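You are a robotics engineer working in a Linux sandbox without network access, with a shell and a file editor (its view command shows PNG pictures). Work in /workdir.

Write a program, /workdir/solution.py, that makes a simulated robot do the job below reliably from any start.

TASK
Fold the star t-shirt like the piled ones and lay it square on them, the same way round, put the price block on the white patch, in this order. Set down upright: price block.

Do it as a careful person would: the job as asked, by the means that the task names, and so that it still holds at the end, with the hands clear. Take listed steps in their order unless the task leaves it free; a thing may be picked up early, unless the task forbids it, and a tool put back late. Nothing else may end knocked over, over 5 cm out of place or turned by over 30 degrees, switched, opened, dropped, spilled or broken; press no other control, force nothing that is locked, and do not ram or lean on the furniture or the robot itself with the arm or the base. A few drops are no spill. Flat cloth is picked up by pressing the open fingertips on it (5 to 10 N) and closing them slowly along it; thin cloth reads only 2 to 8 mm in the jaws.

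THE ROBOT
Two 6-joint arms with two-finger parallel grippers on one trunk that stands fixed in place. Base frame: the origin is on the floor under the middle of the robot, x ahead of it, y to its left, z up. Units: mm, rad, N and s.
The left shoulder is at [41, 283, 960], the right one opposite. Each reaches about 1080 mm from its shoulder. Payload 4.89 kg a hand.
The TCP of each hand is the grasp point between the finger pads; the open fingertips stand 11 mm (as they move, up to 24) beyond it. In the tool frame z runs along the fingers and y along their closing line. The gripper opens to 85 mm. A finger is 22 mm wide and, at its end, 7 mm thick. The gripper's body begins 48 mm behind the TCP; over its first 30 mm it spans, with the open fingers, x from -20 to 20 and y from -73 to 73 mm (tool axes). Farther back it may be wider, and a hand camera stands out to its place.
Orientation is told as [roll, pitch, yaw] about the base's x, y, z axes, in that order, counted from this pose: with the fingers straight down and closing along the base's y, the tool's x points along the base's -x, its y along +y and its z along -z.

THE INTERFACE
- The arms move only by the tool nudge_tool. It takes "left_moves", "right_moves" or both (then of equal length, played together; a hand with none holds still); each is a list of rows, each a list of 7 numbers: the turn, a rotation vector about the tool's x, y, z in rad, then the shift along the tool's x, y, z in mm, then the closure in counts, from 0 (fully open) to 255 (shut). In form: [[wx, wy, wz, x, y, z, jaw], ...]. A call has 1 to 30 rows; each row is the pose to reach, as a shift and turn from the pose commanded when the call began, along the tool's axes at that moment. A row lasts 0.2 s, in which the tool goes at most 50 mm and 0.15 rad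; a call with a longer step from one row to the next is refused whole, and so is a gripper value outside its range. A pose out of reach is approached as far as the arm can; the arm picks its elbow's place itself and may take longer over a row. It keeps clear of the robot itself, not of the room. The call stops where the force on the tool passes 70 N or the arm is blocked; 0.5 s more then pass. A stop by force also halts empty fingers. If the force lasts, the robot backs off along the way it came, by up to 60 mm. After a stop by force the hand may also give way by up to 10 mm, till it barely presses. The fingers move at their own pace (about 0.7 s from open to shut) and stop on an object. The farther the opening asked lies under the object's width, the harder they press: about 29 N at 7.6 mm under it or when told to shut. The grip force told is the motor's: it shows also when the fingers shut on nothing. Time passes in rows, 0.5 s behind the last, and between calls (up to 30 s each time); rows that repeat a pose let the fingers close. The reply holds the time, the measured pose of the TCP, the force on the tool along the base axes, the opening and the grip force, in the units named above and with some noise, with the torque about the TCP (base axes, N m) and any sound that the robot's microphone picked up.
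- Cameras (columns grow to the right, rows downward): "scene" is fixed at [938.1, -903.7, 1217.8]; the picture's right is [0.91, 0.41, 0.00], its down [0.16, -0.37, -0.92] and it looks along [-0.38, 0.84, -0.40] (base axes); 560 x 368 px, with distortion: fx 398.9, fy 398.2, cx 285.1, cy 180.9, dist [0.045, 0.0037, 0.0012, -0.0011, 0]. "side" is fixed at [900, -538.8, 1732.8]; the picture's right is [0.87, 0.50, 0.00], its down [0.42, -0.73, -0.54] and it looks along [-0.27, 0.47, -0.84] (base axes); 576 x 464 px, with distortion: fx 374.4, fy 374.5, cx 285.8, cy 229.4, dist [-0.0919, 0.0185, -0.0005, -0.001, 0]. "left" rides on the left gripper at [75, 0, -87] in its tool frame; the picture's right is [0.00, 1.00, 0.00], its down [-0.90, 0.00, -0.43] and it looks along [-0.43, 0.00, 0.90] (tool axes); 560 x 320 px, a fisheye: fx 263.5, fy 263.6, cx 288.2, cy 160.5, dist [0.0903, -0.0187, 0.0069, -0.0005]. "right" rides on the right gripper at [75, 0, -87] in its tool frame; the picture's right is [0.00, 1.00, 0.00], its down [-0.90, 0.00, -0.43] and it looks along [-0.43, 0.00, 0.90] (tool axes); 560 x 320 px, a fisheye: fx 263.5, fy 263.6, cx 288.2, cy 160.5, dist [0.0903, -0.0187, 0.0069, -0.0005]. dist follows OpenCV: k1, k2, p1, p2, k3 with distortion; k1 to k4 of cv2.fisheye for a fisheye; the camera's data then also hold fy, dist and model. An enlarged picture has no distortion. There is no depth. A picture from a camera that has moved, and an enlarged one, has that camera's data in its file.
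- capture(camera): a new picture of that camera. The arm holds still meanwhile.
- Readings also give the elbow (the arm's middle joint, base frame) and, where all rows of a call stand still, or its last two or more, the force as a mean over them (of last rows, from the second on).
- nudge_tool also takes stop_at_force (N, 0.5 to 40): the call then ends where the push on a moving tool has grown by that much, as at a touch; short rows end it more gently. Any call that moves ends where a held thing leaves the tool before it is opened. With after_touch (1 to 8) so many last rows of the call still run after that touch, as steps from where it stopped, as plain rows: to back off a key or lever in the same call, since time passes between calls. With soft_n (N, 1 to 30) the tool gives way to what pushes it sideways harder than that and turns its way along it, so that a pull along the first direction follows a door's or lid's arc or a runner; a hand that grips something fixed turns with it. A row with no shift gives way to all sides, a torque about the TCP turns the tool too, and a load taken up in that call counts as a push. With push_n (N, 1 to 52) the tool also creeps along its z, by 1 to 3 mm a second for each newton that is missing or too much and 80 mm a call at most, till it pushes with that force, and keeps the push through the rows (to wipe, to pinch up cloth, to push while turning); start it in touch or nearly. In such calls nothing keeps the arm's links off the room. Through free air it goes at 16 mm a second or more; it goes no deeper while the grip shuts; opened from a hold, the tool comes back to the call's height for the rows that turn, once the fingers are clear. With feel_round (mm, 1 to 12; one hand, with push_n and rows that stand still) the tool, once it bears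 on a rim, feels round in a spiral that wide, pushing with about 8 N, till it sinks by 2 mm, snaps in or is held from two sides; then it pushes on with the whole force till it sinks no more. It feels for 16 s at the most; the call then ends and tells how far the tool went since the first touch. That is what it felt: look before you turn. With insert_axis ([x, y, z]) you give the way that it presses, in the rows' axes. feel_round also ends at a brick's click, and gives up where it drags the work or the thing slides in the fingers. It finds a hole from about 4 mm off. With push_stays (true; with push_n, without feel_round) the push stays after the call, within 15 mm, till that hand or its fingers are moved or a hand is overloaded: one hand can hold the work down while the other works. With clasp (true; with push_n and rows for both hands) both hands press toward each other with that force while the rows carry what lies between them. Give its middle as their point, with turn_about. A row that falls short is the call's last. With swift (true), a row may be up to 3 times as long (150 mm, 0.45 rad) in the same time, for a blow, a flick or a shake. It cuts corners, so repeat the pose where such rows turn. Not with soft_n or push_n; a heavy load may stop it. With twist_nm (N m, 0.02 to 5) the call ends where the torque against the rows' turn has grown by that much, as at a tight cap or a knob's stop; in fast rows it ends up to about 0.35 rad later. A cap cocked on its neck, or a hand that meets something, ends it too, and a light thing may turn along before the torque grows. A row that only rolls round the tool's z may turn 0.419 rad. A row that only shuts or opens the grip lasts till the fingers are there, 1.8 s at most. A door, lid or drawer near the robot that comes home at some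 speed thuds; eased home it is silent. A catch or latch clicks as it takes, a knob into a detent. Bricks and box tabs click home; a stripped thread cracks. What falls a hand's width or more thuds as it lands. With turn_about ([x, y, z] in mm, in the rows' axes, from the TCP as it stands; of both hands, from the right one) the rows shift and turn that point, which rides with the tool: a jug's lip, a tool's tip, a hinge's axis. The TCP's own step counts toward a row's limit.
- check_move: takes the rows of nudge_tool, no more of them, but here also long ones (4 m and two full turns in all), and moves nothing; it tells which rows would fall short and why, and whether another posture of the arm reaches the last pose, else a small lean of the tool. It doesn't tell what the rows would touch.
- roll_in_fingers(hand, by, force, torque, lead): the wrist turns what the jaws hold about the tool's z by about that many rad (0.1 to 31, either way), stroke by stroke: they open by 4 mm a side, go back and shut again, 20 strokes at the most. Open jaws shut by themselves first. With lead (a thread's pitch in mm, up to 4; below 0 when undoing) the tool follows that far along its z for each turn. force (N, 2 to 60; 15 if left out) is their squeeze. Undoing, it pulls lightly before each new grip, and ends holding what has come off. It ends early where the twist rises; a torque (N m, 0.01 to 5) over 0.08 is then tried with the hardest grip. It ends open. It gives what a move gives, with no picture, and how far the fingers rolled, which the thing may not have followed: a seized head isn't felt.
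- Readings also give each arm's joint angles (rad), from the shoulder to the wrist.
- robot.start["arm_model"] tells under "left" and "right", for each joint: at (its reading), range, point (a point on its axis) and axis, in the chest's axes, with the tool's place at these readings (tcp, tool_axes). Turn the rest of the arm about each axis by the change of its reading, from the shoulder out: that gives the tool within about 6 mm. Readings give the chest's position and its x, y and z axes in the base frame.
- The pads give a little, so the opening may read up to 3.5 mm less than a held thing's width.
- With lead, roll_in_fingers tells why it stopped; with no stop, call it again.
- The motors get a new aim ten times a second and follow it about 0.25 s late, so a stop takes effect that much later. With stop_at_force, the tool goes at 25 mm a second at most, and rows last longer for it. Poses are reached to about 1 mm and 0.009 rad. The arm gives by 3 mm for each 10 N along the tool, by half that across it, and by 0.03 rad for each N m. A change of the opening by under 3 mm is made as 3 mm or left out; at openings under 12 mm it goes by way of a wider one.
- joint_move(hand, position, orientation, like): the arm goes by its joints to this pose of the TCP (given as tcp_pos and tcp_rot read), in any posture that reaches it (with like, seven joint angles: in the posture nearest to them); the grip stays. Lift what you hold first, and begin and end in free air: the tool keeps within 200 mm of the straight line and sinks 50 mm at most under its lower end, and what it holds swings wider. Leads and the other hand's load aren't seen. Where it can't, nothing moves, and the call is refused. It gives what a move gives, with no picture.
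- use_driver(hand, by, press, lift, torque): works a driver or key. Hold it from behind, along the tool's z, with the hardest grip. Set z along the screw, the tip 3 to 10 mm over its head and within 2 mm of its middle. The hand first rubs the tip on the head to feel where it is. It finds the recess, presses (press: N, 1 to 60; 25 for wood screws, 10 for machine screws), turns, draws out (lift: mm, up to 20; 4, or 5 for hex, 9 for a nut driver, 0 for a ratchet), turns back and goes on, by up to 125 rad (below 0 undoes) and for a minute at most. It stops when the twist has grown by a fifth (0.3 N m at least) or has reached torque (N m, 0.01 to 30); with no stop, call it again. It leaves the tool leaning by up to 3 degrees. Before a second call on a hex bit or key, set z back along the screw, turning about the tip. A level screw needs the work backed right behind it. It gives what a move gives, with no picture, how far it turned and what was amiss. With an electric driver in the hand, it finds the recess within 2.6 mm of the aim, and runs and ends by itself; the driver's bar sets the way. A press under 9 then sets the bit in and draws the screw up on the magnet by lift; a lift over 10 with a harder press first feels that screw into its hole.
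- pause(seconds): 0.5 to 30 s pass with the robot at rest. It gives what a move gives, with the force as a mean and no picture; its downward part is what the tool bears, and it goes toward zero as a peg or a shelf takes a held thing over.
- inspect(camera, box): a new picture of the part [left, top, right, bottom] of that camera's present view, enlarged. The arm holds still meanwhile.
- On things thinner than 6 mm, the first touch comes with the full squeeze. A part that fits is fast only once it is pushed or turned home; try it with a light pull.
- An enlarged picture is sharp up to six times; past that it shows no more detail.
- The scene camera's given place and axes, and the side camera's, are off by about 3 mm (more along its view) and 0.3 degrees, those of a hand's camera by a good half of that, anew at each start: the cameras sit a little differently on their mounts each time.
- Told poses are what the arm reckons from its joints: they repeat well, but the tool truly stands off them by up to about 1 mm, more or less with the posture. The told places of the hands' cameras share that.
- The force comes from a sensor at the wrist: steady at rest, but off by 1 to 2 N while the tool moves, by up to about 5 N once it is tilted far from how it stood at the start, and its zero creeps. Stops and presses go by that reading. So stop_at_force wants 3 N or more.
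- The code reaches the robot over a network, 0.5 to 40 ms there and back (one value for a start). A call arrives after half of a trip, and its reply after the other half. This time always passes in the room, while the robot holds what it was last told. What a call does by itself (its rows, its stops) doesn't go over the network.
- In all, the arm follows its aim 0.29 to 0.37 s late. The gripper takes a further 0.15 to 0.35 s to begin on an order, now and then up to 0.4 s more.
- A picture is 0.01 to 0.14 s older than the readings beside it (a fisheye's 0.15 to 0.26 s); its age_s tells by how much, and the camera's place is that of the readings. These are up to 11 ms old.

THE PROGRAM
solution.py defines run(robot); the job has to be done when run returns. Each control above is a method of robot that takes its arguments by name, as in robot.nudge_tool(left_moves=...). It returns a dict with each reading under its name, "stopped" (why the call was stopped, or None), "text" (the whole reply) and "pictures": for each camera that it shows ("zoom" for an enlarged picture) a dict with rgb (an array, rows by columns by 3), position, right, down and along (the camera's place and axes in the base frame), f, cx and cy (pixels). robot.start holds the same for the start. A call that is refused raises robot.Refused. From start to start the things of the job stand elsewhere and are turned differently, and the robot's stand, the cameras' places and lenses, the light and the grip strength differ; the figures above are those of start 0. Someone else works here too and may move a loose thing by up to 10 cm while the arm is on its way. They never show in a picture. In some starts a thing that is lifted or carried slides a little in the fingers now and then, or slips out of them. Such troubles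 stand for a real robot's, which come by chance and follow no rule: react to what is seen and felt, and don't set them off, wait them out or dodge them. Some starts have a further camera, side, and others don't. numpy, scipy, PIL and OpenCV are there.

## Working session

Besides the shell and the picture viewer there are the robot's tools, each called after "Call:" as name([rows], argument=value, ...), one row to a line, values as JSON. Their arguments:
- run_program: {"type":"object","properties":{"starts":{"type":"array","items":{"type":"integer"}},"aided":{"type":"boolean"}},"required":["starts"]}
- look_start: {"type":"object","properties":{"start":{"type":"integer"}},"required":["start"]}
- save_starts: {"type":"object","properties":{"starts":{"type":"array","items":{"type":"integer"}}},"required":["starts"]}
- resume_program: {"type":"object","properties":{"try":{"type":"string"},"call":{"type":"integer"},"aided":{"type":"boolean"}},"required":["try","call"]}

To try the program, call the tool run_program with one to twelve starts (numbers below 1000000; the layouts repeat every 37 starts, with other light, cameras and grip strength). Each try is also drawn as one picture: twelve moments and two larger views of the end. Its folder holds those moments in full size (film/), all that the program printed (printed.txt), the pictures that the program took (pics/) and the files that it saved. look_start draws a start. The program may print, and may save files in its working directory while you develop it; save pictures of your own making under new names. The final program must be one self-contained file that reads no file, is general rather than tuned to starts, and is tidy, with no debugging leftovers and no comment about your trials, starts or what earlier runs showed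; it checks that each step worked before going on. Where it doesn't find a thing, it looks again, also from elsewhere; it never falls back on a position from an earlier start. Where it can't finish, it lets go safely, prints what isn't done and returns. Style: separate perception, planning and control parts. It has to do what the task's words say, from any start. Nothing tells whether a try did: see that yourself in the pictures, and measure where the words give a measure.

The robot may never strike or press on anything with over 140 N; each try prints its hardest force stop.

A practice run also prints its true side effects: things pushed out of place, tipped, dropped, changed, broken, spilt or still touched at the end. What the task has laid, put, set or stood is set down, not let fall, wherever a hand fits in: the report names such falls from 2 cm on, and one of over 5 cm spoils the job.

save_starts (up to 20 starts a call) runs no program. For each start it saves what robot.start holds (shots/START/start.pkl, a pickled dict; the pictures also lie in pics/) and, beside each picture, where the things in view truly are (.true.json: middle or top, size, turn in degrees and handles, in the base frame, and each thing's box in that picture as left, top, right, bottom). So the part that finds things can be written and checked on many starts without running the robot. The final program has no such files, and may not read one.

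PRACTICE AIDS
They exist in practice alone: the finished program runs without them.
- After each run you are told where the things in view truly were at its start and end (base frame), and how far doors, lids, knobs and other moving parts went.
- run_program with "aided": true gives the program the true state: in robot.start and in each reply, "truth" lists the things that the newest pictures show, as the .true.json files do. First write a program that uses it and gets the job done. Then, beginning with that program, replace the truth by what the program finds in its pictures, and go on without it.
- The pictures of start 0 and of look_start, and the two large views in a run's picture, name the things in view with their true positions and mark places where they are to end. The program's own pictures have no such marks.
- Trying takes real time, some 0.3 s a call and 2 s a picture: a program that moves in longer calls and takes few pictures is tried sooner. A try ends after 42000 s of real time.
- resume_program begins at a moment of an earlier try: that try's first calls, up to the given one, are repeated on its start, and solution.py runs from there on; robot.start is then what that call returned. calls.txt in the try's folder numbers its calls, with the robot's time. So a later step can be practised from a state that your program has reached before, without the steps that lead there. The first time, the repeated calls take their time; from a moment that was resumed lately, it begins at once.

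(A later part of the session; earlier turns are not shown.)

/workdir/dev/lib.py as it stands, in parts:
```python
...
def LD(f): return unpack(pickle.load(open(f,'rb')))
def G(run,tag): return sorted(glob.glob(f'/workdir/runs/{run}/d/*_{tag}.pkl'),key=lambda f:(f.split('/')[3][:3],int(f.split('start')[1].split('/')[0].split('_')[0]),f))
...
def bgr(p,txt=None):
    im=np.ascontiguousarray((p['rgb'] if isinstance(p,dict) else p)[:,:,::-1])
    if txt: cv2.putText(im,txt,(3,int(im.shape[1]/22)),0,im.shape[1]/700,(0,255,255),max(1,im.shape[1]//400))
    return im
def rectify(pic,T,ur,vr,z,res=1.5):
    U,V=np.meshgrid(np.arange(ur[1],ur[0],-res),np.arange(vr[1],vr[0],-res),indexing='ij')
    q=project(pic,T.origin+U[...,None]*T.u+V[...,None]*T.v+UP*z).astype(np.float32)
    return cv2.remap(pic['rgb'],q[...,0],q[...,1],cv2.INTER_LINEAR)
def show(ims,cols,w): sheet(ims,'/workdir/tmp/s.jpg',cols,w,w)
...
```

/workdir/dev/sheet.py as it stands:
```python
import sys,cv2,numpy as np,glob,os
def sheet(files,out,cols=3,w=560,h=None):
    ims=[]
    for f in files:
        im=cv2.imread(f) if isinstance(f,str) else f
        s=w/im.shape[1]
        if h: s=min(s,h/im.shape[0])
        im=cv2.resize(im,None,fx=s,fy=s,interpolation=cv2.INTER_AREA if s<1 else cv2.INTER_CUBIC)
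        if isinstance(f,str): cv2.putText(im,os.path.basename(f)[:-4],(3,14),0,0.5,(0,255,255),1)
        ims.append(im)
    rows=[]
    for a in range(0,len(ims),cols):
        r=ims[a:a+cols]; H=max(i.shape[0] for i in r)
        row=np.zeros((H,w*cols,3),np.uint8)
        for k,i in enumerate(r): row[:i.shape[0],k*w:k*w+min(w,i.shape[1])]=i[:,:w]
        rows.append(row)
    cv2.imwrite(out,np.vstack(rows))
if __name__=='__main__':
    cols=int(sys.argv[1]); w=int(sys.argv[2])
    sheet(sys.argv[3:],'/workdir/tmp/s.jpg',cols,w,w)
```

Call:
run_program(starts=[2000,2044,2089,2113,2157,2206,2225,2270,2319,2338,2384,2431], aided=true)

```text
start 2000: the program ran to its end; ended at 119 s after 55 calls; force stops 0; side effects: fair tee is still touched; picture: runs/014_start2000/film.png
truly, at the start (base frame, mm): blue star t-shirt middle [855.0, 419.0, 778.0], its own corners (two of the hem, then the upper outer ends) [[791.0, 395.0, 746.0], [843.0, 414.0, 745.0], [914.0, 341.0, 745.0], [771.0, 475.0, 749.0]], the middle of its top edge [940.0, 446.0, 745.0], 21% lying open; price block middle [712.0, -428.0, 755.0], turned 123.0 degrees; white patch top [654.0, -197.0, 748.0], turned -92.0 degrees; white tub middle [850.0, 414.0, 780.0], turned -70.0 degrees; folded blue t-shirt middle [826.0, -209.0, 779.0], turned -91.0 degrees; black stall board middle [792.0, -203.0, 744.0], turned -92.0 degrees
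truly, at the end (base frame, mm): blue star t-shirt middle [740.0, -44.0, 1009.0], its own corners (two of the hem, then the upper outer ends) [[651.0, -19.0, 939.0], [651.0, -24.0, 833.0], [786.0, -38.0, 821.0], [806.0, -27.0, 1028.0]], the middle of its top edge [886.0, -51.0, 1055.0], 13% lying open; price block middle [712.0, -428.0, 755.0], turned 123.0 degrees; white patch top [654.0, -197.0, 748.0], turned -92.0 degrees; folded blue t-shirt middle [826.0, -209.0, 779.0], turned -91.0 degrees; folded blue t-shirt middle [836.0, -207.0, 758.0], turned -94.0 degrees

start 2044: the program ran to its end; ended at 129 s after 72 calls; force stops 0; side effects: none; picture: runs/014_start2044/film.png
truly, at the start (base frame, mm): blue star t-shirt middle [674.0, 297.0, 778.0], its own corners (two of the hem, then the upper outer ends) [[607.0, 312.0, 746.0], [662.0, 299.0, 745.0], [681.0, 199.0, 745.0], [634.0, 389.0, 749.0]], the middle of its top edge [760.0, 273.0, 745.0], 21% lying open; price block middle [586.0, -536.0, 755.0], turned 58.0 degrees; white patch top [558.0, -324.0, 748.0], turned -92.0 degrees; folded blue t-shirt middle [730.0, -334.0, 779.0], turned -91.0 degrees; folded blue t-shirt middle [740.0, -332.0, 758.0], turned -93.0 degrees; black stall board middle [695.0, -328.0, 744.0], turned -92.0 degrees; white tub middle [667.0, 295.0, 780.0], turned -102.0 degrees; grey tub middle [999.0, -420.0, 780.0], turned -90.0 degrees; tea towel middle [1004.0, -437.0, 767.0], its own corners [[980.0, -396.0, 745.0], [1091.0, -401.0, 751.0], [1112.0, -462.0, 824.0], [920.0, -551.0, 752.0]], 23% lying open
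truly, at the end (base frame, mm): blue star t-shirt middle [685.0, -357.0, 806.0], its own corners (two of the hem, then the upper outer ends) [[629.0, -452.0, 760.0], [626.0, -356.0, 799.0], [705.0, -318.0, 809.0], [744.0, -385.0, 799.0]], the middle of its top edge [821.0, -347.0, 797.0], 26% lying open; price block middle [586.0, -536.0, 755.0], turned 58.0 degrees; white patch top [558.0, -324.0, 748.0], turned -92.0 degrees; folded blue t-shirt middle [730.0, -334.0, 779.0], turned -91.0 degrees; white tub middle [687.0, 462.0, 780.0], turned -90.0 degrees; folded blue t-shirt middle [740.0, -332.0, 758.0], turned -93.0 degrees; black stall board middle [695.0, -328.0, 744.0], turned -92.0 degrees; grey tub middle [999.0, -420.0, 780.0], turned -90.0 degrees; tea towel middle [1004.0, -437.0, 767.0], its own corners [[980.0, -396.0, 745.0], [1091.0, -401.0, 751.0], [1112.0, -462.0, 824.0], [920.0, -551.0, 752.0]], 23% lying open

start 2089: the program ran to its end; ended at 154 s after 77 calls; force stops 0; side effects: none; picture: runs/014_start2089/film.png
truly, at the start (base frame, mm): blue star t-shirt middle [829.0, 508.0, 778.0], its own corners (two of the hem, then the upper outer ends) [[760.0, 501.0, 746.0], [816.0, 506.0, 745.0], [866.0, 417.0, 745.0], [762.0, 584.0, 749.0]], the middle of its top edge [918.0, 512.0, 745.0], 21% lying open; price block middle [689.0, -299.0, 755.0], turned 116.0 degrees; white patch top [605.0, -115.0, 748.0], turned -94.0 degrees; white tub middle [823.0, 504.0, 780.0], turned -84.0 degrees; folded blue t-shirt middle [777.0, -131.0, 779.0], turned -92.0 degrees; black stall board middle [742.0, -124.0, 744.0], turned -94.0 degrees; folded blue t-shirt middle [787.0, -130.0, 758.0], turned -95.0 degrees
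truly, at the end (base frame, mm): blue star t-shirt middle [709.0, -91.0, 779.0], its own corners (two of the hem, then the upper outer ends) [[611.0, 53.0, 742.0], [546.0, -41.0, 742.0], [806.0, -184.0, 791.0], [803.0, -20.0, 751.0]], the middle of its top edge [853.0, -131.0, 791.0], 52% lying open; price block middle [689.0, -299.0, 755.0], turned 116.0 degrees; white patch top [605.0, -115.0, 748.0], turned -94.0 degrees; folded blue t-shirt middle [777.0, -131.0, 779.0], turned -92.0 degrees; folded blue t-shirt middle [787.0, -130.0, 758.0], turned -95.0 degrees; black stall board middle [742.0, -124.0, 744.0], turned -94.0 degrees; white tub middle [803.0, 671.0, 780.0], turned -90.0 degrees; grey tub middle [1049.0, -220.0, 780.0], turned -90.0 degrees; tea towel middle [1054.0, -237.0, 767.0], its own corners [[1030.0, -197.0, 745.0], [1141.0, -202.0, 751.0], [1161.0, -263.0, 824.0], [970.0, -351.0, 752.0]], 23% lying open

start 2113: the program ran to its end; ended at 123 s after 55 calls; force stops 0; side effects: fair tee is still touched; picture: runs/014_start2113/film.png
truly, at the start (base frame, mm): blue star t-shirt middle [850.0, 315.0, 778.0], its own corners (two of the hem, then the upper outer ends) [[789.0, 283.0, 746.0], [839.0, 309.0, 745.0], [919.0, 246.0, 745.0], [759.0, 360.0, 749.0]], the middle of its top edge [930.0, 353.0, 745.0], 20% lying open; price block middle [784.0, -497.0, 755.0], turned 84.0 degrees; white patch top [699.0, -272.0, 748.0], turned -89.0 degrees; white tub middle [846.0, 309.0, 780.0], turned -62.0 degrees
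truly, at the end (base frame, mm): blue star t-shirt middle [775.0, 35.0, 767.0], its own corners (two of the hem, then the upper outer ends) [[852.0, 195.0, 742.0], [841.0, -86.0, 742.0], [814.0, -82.0, 751.0], [850.0, 145.0, 759.0]], the middle of its top edge [881.0, 40.0, 799.0], 41% lying open; price block middle [784.0, -497.0, 755.0], turned 84.0 degrees; white patch top [699.0, -272.0, 748.0], turned -89.0 degrees; folded blue t-shirt middle [871.0, -272.0, 779.0], turned -87.0 degrees; folded blue t-shirt middle [882.0, -267.0, 758.0], turned -90.0 degrees; black stall board middle [836.0, -268.0, 744.0], turned -89.0 degrees; white tub middle [847.0, 514.0, 780.0], turned -90.0 degrees

start 2157: the program ran to its end; ended at 130 s after 72 calls; force stops 0; side effects: none; picture: runs/014_start2157/film.png
truly, at the start (base frame, mm): blue star t-shirt middle [785.0, 418.0, 778.0], its own corners (two of the hem, then the upper outer ends) [[716.0, 420.0, 746.0], [772.0, 418.0, 745.0], [809.0, 323.0, 745.0], [730.0, 502.0, 749.0]], the middle of its top edge [874.0, 409.0, 745.0], 21% lying open; price block middle [631.0, -388.0, 755.0], turned 78.0 degrees; white patch top [562.0, -170.0, 748.0], turned -90.0 degrees; white tub middle [779.0, 415.0, 780.0], turned -92.0 degrees; folded blue t-shirt middle [734.0, -175.0, 779.0], turned -89.0 degrees; black stall board middle [699.0, -170.0, 744.0], turned -90.0 degrees; folded blue t-shirt middle [744.0, -171.0, 758.0], turned -91.0 degrees
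truly, at the end (base frame, mm): blue star t-shirt middle [727.0, -188.0, 804.0], its own corners (two of the hem, then the upper outer ends) [[809.0, -212.0, 791.0], [793.0, -230.0, 800.0], [739.0, -158.0, 812.0], [759.0, -228.0, 797.0]], the middle of its top edge [844.0, -177.0, 799.0], 27% lying open; price block middle [631.0, -388.0, 755.0], turned 78.0 degrees; white patch top [561.0, -170.0, 748.0], turned -90.0 degrees; folded blue t-shirt middle [734.0, -175.0, 779.0], turned -89.0 degrees; folded blue t-shirt middle [744.0, -171.0, 758.0], turned -91.0 degrees; black stall board middle [699.0, -170.0, 744.0], turned -90.0 degrees; white tub middle [762.0, 616.0, 780.0], turned -90.0 degrees; grey tub middle [999.0, -270.0, 780.0], turned -90.0 degrees; tea towel middle [1004.0, -287.0, 767.0], its own corners [[980.0, -247.0, 745.0], [1091.0, -252.0, 751.0], [1111.0, -313.0, 824.0], [920.0, -401.0, 752.0]], 23% lying open

start 2206: the program ran to its end; ended at 152 s after 77 calls; force stops 0; side effects: none; picture: runs/014_start2206/film.png
truly, at the start (base frame, mm): blue star t-shirt middle [758.0, 439.0, 778.0], its own corners (two of the hem, then the upper outer ends) [[690.0, 440.0, 746.0], [746.0, 438.0, 745.0], [784.0, 344.0, 745.0], [701.0, 522.0, 749.0]], the middle of its top edge [847.0, 432.0, 745.0], 21% lying open; price block middle [626.0, -395.0, 755.0], turned 108.0 degrees; white patch top [558.0, -173.0, 748.0], turned -91.0 degrees; folded blue t-shirt middle [730.0, -180.0, 779.0], turned -89.0 degrees; white tub middle [752.0, 436.0, 780.0], turned -91.0 degrees; black stall board middle [696.0, -175.0, 744.0], turned -91.0 degrees; folded blue t-shirt middle [740.0, -177.0, 758.0], turned -92.0 degrees
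truly, at the end (base frame, mm): blue star t-shirt middle [666.0, -128.0, 782.0], its own corners (two of the hem, then the upper outer ends) [[649.0, -19.0, 746.0], [506.0, -69.0, 750.0], [731.0, -311.0, 749.0], [719.0, -37.0, 744.0]], the middle of its top edge [805.0, -140.0, 791.0], 47% lying open; price block middle [626.0, -395.0, 755.0], turned 108.0 degrees; white patch top [558.0, -173.0, 748.0], turned -91.0 degrees; folded blue t-shirt middle [730.0, -180.0, 779.0], turned -89.0 degrees; folded blue t-shirt middle [740.0, -177.0, 758.0], turned -92.0 degrees; black stall board middle [696.0, -175.0, 744.0], turned -91.0 degrees; white tub middle [752.0, 612.0, 780.0], turned -90.0 degrees; grey tub middle [999.0, -270.0, 780.0], turned -90.0 degrees; tea towel middle [1004.0, -287.0, 767.0], its own corners [[980.0, -247.0, 745.0], [1091.0, -252.0, 751.0], [1111.0, -313.0, 824.0], [920.0, -401.0, 752.0]], 23% lying open

start 2225: the program ran to its end; ended at 134 s after 59 calls; force stops 0; side effects: fair tee is still touched; picture: runs/014_start2225/film.png
truly, at the start (base frame, mm): blue star t-shirt middle [823.0, 370.0, 778.0], its own corners (two of the hem, then the upper outer ends) [[756.0, 386.0, 746.0], [811.0, 372.0, 745.0], [828.0, 272.0, 745.0], [785.0, 463.0, 749.0]], the middle of its top edge [908.0, 344.0, 745.0], 21% lying open; price block middle [764.0, -429.0, 755.0], turned 62.0 degrees; white patch top [705.0, -199.0, 748.0], turned -92.0 degrees; white tub middle [816.0, 368.0, 780.0], turned -104.0 degrees; folded blue t-shirt middle [877.0, -210.0, 779.0], turned -91.0 degrees; black stall board middle [842.0, -204.0, 744.0], turned -92.0 degrees; folded blue t-shirt middle [887.0, -207.0, 758.0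], turned -93.0 degrees
truly, at the end (base frame, mm): blue star t-shirt middle [856.0, -136.0, 1018.0], its own corners (two of the hem, then the upper outer ends) [[937.0, -112.0, 1047.0], [923.0, -85.0, 901.0], [860.0, -160.0, 803.0], [892.0, -91.0, 1037.0]], the middle of its top edge [973.0, -144.0, 1035.0], 13% lying open; price block middle [764.0, -429.0, 755.0], turned 62.0 degrees; white patch top [705.0, -199.0, 748.0], turned -92.0 degrees; folded blue t-shirt middle [877.0, -210.0, 779.0], turned -91.0 degrees; folded blue t-shirt middle [887.0, -207.0, 758.0], turned -93.0 degrees; black stall board middle [842.0, -204.0, 744.0], turned -92.0 degrees

start 2270: the program ran to its end; ended at 130 s after 59 calls; force stops 0; side effects: fair tee is still touched; picture: runs/014_start2270/film.png
truly, at the start (base frame, mm): blue star t-shirt middle [830.0, 491.0, 778.0], its own corners (two of the hem, then the upper outer ends) [[764.0, 471.0, 746.0], [818.0, 487.0, 745.0], [884.0, 409.0, 745.0], [750.0, 553.0, 749.0]], the middle of its top edge [916.0, 512.0, 745.0], 21% lying open; price block middle [772.0, -360.0, 755.0], turned 99.0 degrees; white patch top [712.0, -170.0, 748.0], turned -90.0 degrees; white tub middle [825.0, 486.0, 780.0], turned -73.0 degrees
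truly, at the end (base frame, mm): blue star t-shirt middle [871.0, -165.0, 889.0], its own corners (two of the hem, then the upper outer ends) [[934.0, -249.0, 800.0], [976.0, -151.0, 980.0], [876.0, -179.0, 868.0], [923.0, -215.0, 790.0]], the middle of its top edge [985.0, -136.0, 936.0], 17% lying open; price block middle [772.0, -360.0, 755.0], turned 99.0 degrees; white patch top [712.0, -170.0, 748.0], turned -90.0 degrees; folded blue t-shirt middle [884.0, -175.0, 779.0], turned -89.0 degrees; folded blue t-shirt middle [894.0, -171.0, 758.0], turned -91.0 degrees; black stall board middle [849.0, -170.0, 744.0], turned -90.0 degrees; grey tub middle [1149.0, -270.0, 780.0], turned -90.0 degrees; tea towel middle [1154.0, -287.0, 767.0], its own corners [[1130.0, -247.0, 745.0], [1241.0, -252.0, 751.0], [1261.0, -313.0, 824.0], [1070.0, -401.0, 752.0]], 23% lying open

start 2319: the program ran to its end; ended at 149 s after 77 calls; force stops 0; side effects: none; picture: runs/014_start2319/film.png
truly, at the start (base frame, mm): blue star t-shirt middle [787.0, 305.0, 778.0], its own corners (two of the hem, then the upper outer ends) [[719.0, 316.0, 746.0], [775.0, 307.0, 745.0], [800.0, 208.0, 745.0], [742.0, 395.0, 749.0]], the middle of its top edge [874.0, 286.0, 745.0], 21% lying open; price block middle [764.0, -478.0, 755.0], turned 77.0 degrees; white patch top [654.0, -236.0, 748.0], turned -93.0 degrees; folded blue t-shirt middle [826.0, -248.0, 779.0], turned -91.0 degrees; black stall board middle [792.0, -242.0, 744.0], turned -93.0 degrees; folded blue t-shirt middle [836.0, -247.0, 758.0], turned -94.0 degrees; white tub middle [780.0, 303.0, 780.0], turned -99.0 degrees
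truly, at the end (base frame, mm): blue star t-shirt middle [762.0, -209.0, 783.0], its own corners (two of the hem, then the upper outer ends) [[689.0, -34.0, 742.0], [636.0, -112.0, 750.0], [775.0, -294.0, 791.0], [848.0, -222.0, 797.0]], the middle of its top edge [908.0, -257.0, 791.0], 48% lying open; price block middle [764.0, -478.0, 755.0], turned 77.0 degrees; white patch top [654.0, -236.0, 748.0], turned -93.0 degrees; folded blue t-shirt middle [826.0, -248.0, 779.0], turned -91.0 degrees; white tub middle [784.0, 550.0, 780.0], turned -90.0 degrees; folded blue t-shirt middle [836.0, -247.0, 758.0], turned -94.0 degrees; black stall board middle [792.0, -242.0, 744.0], turned -93.0 degrees; grey tub middle [1099.0, -370.0, 780.0], turned -90.0 degrees; tea towel middle [1104.0, -387.0, 767.0], its own corners [[1080.0, -347.0, 745.0], [1191.0, -352.0, 751.0], [1211.0, -413.0, 824.0], [1020.0, -501.0, 752.0]], 23% lying open

start 2338: the program ran to its end; ended at 50 s after 31 calls; force stops 0; side effects: fair tee is still touched; picture: runs/014_start2338/film.png
truly, at the start (base frame, mm): blue star t-shirt middle [743.0, 419.0, 778.0], its own corners (two of the hem, then the upper outer ends) [[674.0, 416.0, 746.0], [730.0, 418.0, 745.0], [774.0, 326.0, 745.0], [682.0, 499.0, 749.0]], the middle of its top edge [832.0, 417.0, 745.0], 21% lying open; price block middle [723.0, -347.0, 755.0], turned 93.0 degrees; white patch top [654.0, -140.0, 748.0], turned -89.0 degrees; white tub middle [737.0, 415.0, 780.0], turned -88.0 degrees; folded blue t-shirt middle [826.0, -141.0, 779.0], turned -88.0 degrees; black stall board middle [791.0, -137.0, 744.0], turned -89.0 degrees; folded blue t-shirt middle [837.0, -136.0, 758.0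], turned -90.0 degrees
truly, at the end (base frame, mm): blue star t-shirt middle [847.0, 237.0, 750.0], its own corners (two of the hem, then the upper outer ends) [[759.0, 246.0, 742.0], [884.0, 460.0, 780.0], [657.0, 367.0, 741.0], [956.0, -6.0, 750.0]], the middle of its top edge [734.0, 118.0, 742.0], 66% lying open; price block middle [723.0, -347.0, 755.0], turned 93.0 degrees; white patch top [654.0, -140.0, 748.0], turned -89.0 degrees; white tub middle [783.0, 646.0, 780.0], turned -90.0 degrees; purple mini ink cube middle [894.0, 335.0, 398.0], turned -95.0 degrees; black stall board middle [791.0, -137.0, 744.0], turned -89.0 degrees; folded blue t-shirt middle [826.0, -141.0, 779.0], turned -88.0 degrees; folded blue t-shirt middle [837.0, -136.0, 758.0], turned -90.0 degrees; red mini ink cube middle [894.0, 260.0, 398.0], turned -90.0 degrees

start 2384: the program ran to its end; ended at 132 s after 72 calls; force stops 0; side effects: none; picture: runs/014_start2384/film.png
truly, at the start (base frame, mm): blue star t-shirt middle [779.0, 353.0, 778.0], its own corners (two of the hem, then the upper outer ends) [[716.0, 327.0, 746.0], [768.0, 348.0, 745.0], [841.0, 277.0, 745.0], [694.0, 406.0, 749.0]], the middle of its top edge [864.0, 383.0, 745.0], 21% lying open; price block middle [695.0, -414.0, 755.0], turned 97.0 degrees; white patch top [606.0, -222.0, 748.0], turned -85.0 degrees; folded blue t-shirt middle [778.0, -214.0, 779.0], turned -84.0 degrees; black stall board middle [743.0, -212.0, 744.0], turned -85.0 degrees; folded blue t-shirt middle [790.0, -205.0, 758.0], turned -87.0 degrees
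truly, at the end (base frame, mm): blue star t-shirt middle [772.0, -227.0, 803.0], its own corners (two of the hem, then the upper outer ends) [[867.0, -224.0, 792.0], [849.0, -262.0, 791.0], [781.0, -197.0, 804.0], [805.0, -254.0, 790.0]], the middle of its top edge [878.0, -210.0, 799.0], 27% lying open; price block middle [695.0, -414.0, 755.0], turned 97.0 degrees; white patch top [606.0, -222.0, 748.0], turned -85.0 degrees; folded blue t-shirt middle [778.0, -214.0, 779.0], turned -84.0 degrees; folded blue t-shirt middle [790.0, -205.0, 758.0], turned -87.0 degrees; white tub middle [776.0, 564.0, 780.0], turned -90.0 degrees; black stall board middle [743.0, -212.0, 744.0], turned -85.0 degrees; grey tub middle [1049.0, -320.0, 780.0], turned -90.0 degrees; tea towel middle [1054.0, -337.0, 767.0], its own corners [[1030.0, -297.0, 745.0], [1141.0, -302.0, 751.0], [1161.0, -363.0, 824.0], [970.0, -451.0, 752.0]], 23% lying open

start 2431: the program ran to its end; ended at 150 s after 77 calls; force stops 0; side effects: none; picture: runs/014_start2431/film.png
truly, at the start (base frame, mm): blue star t-shirt middle [858.0, 350.0, 778.0], its own corners (two of the hem, then the upper outer ends) [[795.0, 325.0, 746.0], [847.0, 345.0, 745.0], [919.0, 273.0, 745.0], [774.0, 404.0, 749.0]], the middle of its top edge [943.0, 378.0, 745.0], 21% lying open; price block middle [792.0, -475.0, 755.0], turned 105.0 degrees; white patch top [709.0, -247.0, 748.0], turned -89.0 degrees; folded blue t-shirt middle [881.0, -250.0, 779.0], turned -88.0 degrees; black stall board middle [846.0, -245.0, 744.0], turned -89.0 degrees; folded blue t-shirt middle [891.0, -245.0, 758.0], turned -91.0 degrees; white tub middle [854.0, 344.0, 780.0], turned -68.0 degrees
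truly, at the end (base frame, mm): blue star t-shirt middle [820.0, -217.0, 781.0], its own corners (two of the hem, then the upper outer ends) [[806.0, -102.0, 746.0], [628.0, -186.0, 717.0], [891.0, -380.0, 741.0], [916.0, -197.0, 801.0]], the middle of its top edge [961.0, -226.0, 791.0], 50% lying open; price block middle [792.0, -475.0, 755.0], turned 105.0 degrees; white patch top [709.0, -247.0, 748.0], turned -89.0 degrees; folded blue t-shirt middle [881.0, -250.0, 779.0], turned -88.0 degrees; white tub middle [853.0, 539.0, 780.0], turned -90.0 degrees; folded blue t-shirt middle [891.0, -245.0, 758.0], turned -91.0 degrees; black stall board middle [846.0, -245.0, 744.0], turned -89.0 degrees
```

```bash
cd /workdir; cat > dev/grid.py <<'E'
import sys; sys.path.insert(0,'/workdir/dev')
from lib import *
run=sys.argv[1]; starts=sys.argv[2].split(','); tags=sys.argv[3].split(','); w=int(sys.argv[4]) if len(sys.argv)>4 else 300
R={'strip':((-90,250),(120,620),745),'C':((-90,380),(90,640),743),'diag':((-90,330),(90,640),743),'half':((-90,260),(90,580),748),'packet':((-70,220),(290,640),752),'piled':((-150,150),(-170,170),800)}
ims=[]
if starts==['all']: starts=sorted((d.split('start')[1] for d in glob.glob(f'/workdir/runs/{run}_*')),key=lambda s:int(s.split('_')[0]))
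for s in starts:
    for tag in tags:
        fs=G(f'{run}_start{s}',tag)
        if not fs: ims.append(np.zeros((w*2//3,w,3),np.uint8)); continue
        d=LD(fs[-1]); nm=f'{s} {tag}'
        im=rectify(d['pics'][1],d['T'],*R[tag][:2],R[tag][2],(R[tag][1][1]-R[tag][1][0])/w) if tag in R and 'T' in d else d['pics'][-1]['rgb']
        k=min(w/im.shape[1],0.88*w/im.shape[0]); ims.append(bgr(cv2.resize(im,None,fx=k,fy=k,interpolation=cv2.INTER_AREA),nm))
show(ims,int(sys.argv[5]) if len(sys.argv)>5 else len(tags),w)
E
python3 dev/grid.py 014 2000,2044,2113,2157,2225,2270,2384 C,hangH,half,over,rev,piled 290; cp tmp/s.jpg tmp/s1.jpg; python3 dev/grid.py 014 2089,2206,2319,2431 strip,up,packet,over 330; for s in 2000 2113 2225 2270 2338; do echo $s; grep -B4 Traceback runs/014_start$s/log.txt | cut -c1-260 | head -4; tail -2 runs/014_start$s/log.txt| cut -c1-200; done; grep -h '^packet size\|^half ' runs/014*/log.txt | cut -c1-250
```

```text
2000
<run_path>.Trouble: a move ended early: the pose is out of reach

2113
<run_path>.Trouble: a move ended early: stopped in row 5 (left hand): the held thing left the tool; the commanded pose is now the measured one

2225
<run_path>.Trouble: a move ended early: the pose is out of reach

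2270
<run_path>.Trouble: a move ended early: the pose is out of reach

2338
<run_path>.Trouble: a move ended early: the pose is out of reach

half [[161, 468], [155, 171], [112, 161], [72, 475], [163, 302]] [2.0, 5.0, 5.0, 8.0] 0.5 top 35.0
half 0.37 sides -146.4 167.89 len 225.68 truth [[201.7, 161.7], [193.8, -135.3], [150.7, -145.0], [112.7, 169.3], [202.6, -4.3]]
half [[151, 503], [156, 202], [83, 226], [82, 512], [160, 319]] [1.0, 10.0, 19.0, 9.0] 0.49 top 34.0
half -0.44 sides -138.61 170.23 len 224.56 truth [[195.5, 174.5], [202.9, -126.4], [129.7, -103.0], [126.5, 183.0], [206.0, -9.4]]
packet size 220.22 ang -94.76 edges [[-122.0, 121.0], [-114.0, 112.0], [-103.0, 87.0]] truth [[-69.5, 35.7], [-61.9, -43.0], [-47.0, -4.6], [-49.7, 15.2], [-11.6, 3.4]]
half [[153, 462], [141, 185], [117, 183], [86, 499], [178, 310]] [2.0, 2.0, 10.0, 10.0] 0.47 top 37.0
half 0.78 sides -146.6 166.28 len 223.99 truth [[189.9, 154.4], [174.1, -122.4], [150.1, -124.1], [123.4, 192.3], [212.8, 2.1]]
half [[142, 491], [126, 200], [111, 180], [69, 499], [182, 331]] [1.0, 7.0, 2.0, 8.0] 0.49 top 35.0
half 0.54 sides -150.72 163.74 len 234.16 truth [[188.5, 159.2], [169.8, -131.6], [154.6, -151.5], [115.6, 167.9], [227.0, -1.1]]
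packet size 235.21 ang -91.9 edges [[-114.0, 119.0], [-111.0, 111.0], [-93.0, 105.0]] truth [[-54.4, 78.6], [-64.6, -34.8], [-80.0, -24.3], [-55.5, -6.5], [-10.6, 27.0]]
half [[156, 471], [176, 182], [121, 196], [80, 497], [185, 317]] [2.0, 3.0, 11.0, 8.0] 0.47 top 45.0
half 1.93 sides -142.39 172.01 len 224.34 truth [[195.7, 159.5], [206.0, -130.0], [151.5, -114.2], [120.7, 188.0], [219.5, 4.6]]
half [[136, 505], [165, 217], [85, 175], [74, 522], [163, 331]] [2.0, 2.0, 2.0, 1.0] 0.49 top 39.0
half 1.63 sides -145.17 172.57 len 229.1 truth [[189.2, 169.7], [210.0, -119.0], [128.9, -158.7], [127.7, 188.4], [211.3, -5.0]]
packet size 220.34 ang -90.0 edges [[-120.0, 120.0], [-112.0, 107.0], [-108.0, 83.0]] truth [[-60.8, 31.5], [-53.8, -37.5], [-61.8, 9.5], [-50.8, 14.5], [-13.8, -7.5]]
half [[161, 492], [129, 213], [113, 173], [65, 520], [173, 333]] [2.0, 2.0, 4.0, 1.0] 0.48 top 36.0
half -0.26 sides -156.82 168.62 len 222.09 truth [[198.1, 162.9], [167.4, -116.2], [151.6, -156.3], [102.0, 190.5], [210.8, 4.0]]
packet size 236.98 ang -90.94 edges [[-128.0, 128.0], [-117.0, 112.0], [-110.0, 93.0]] truth [[-58.5, 59.5], [-50.1, -88.4], [-60.2, -21.6], [-68.4, 51.3], [-12.7, 10.2]]
```

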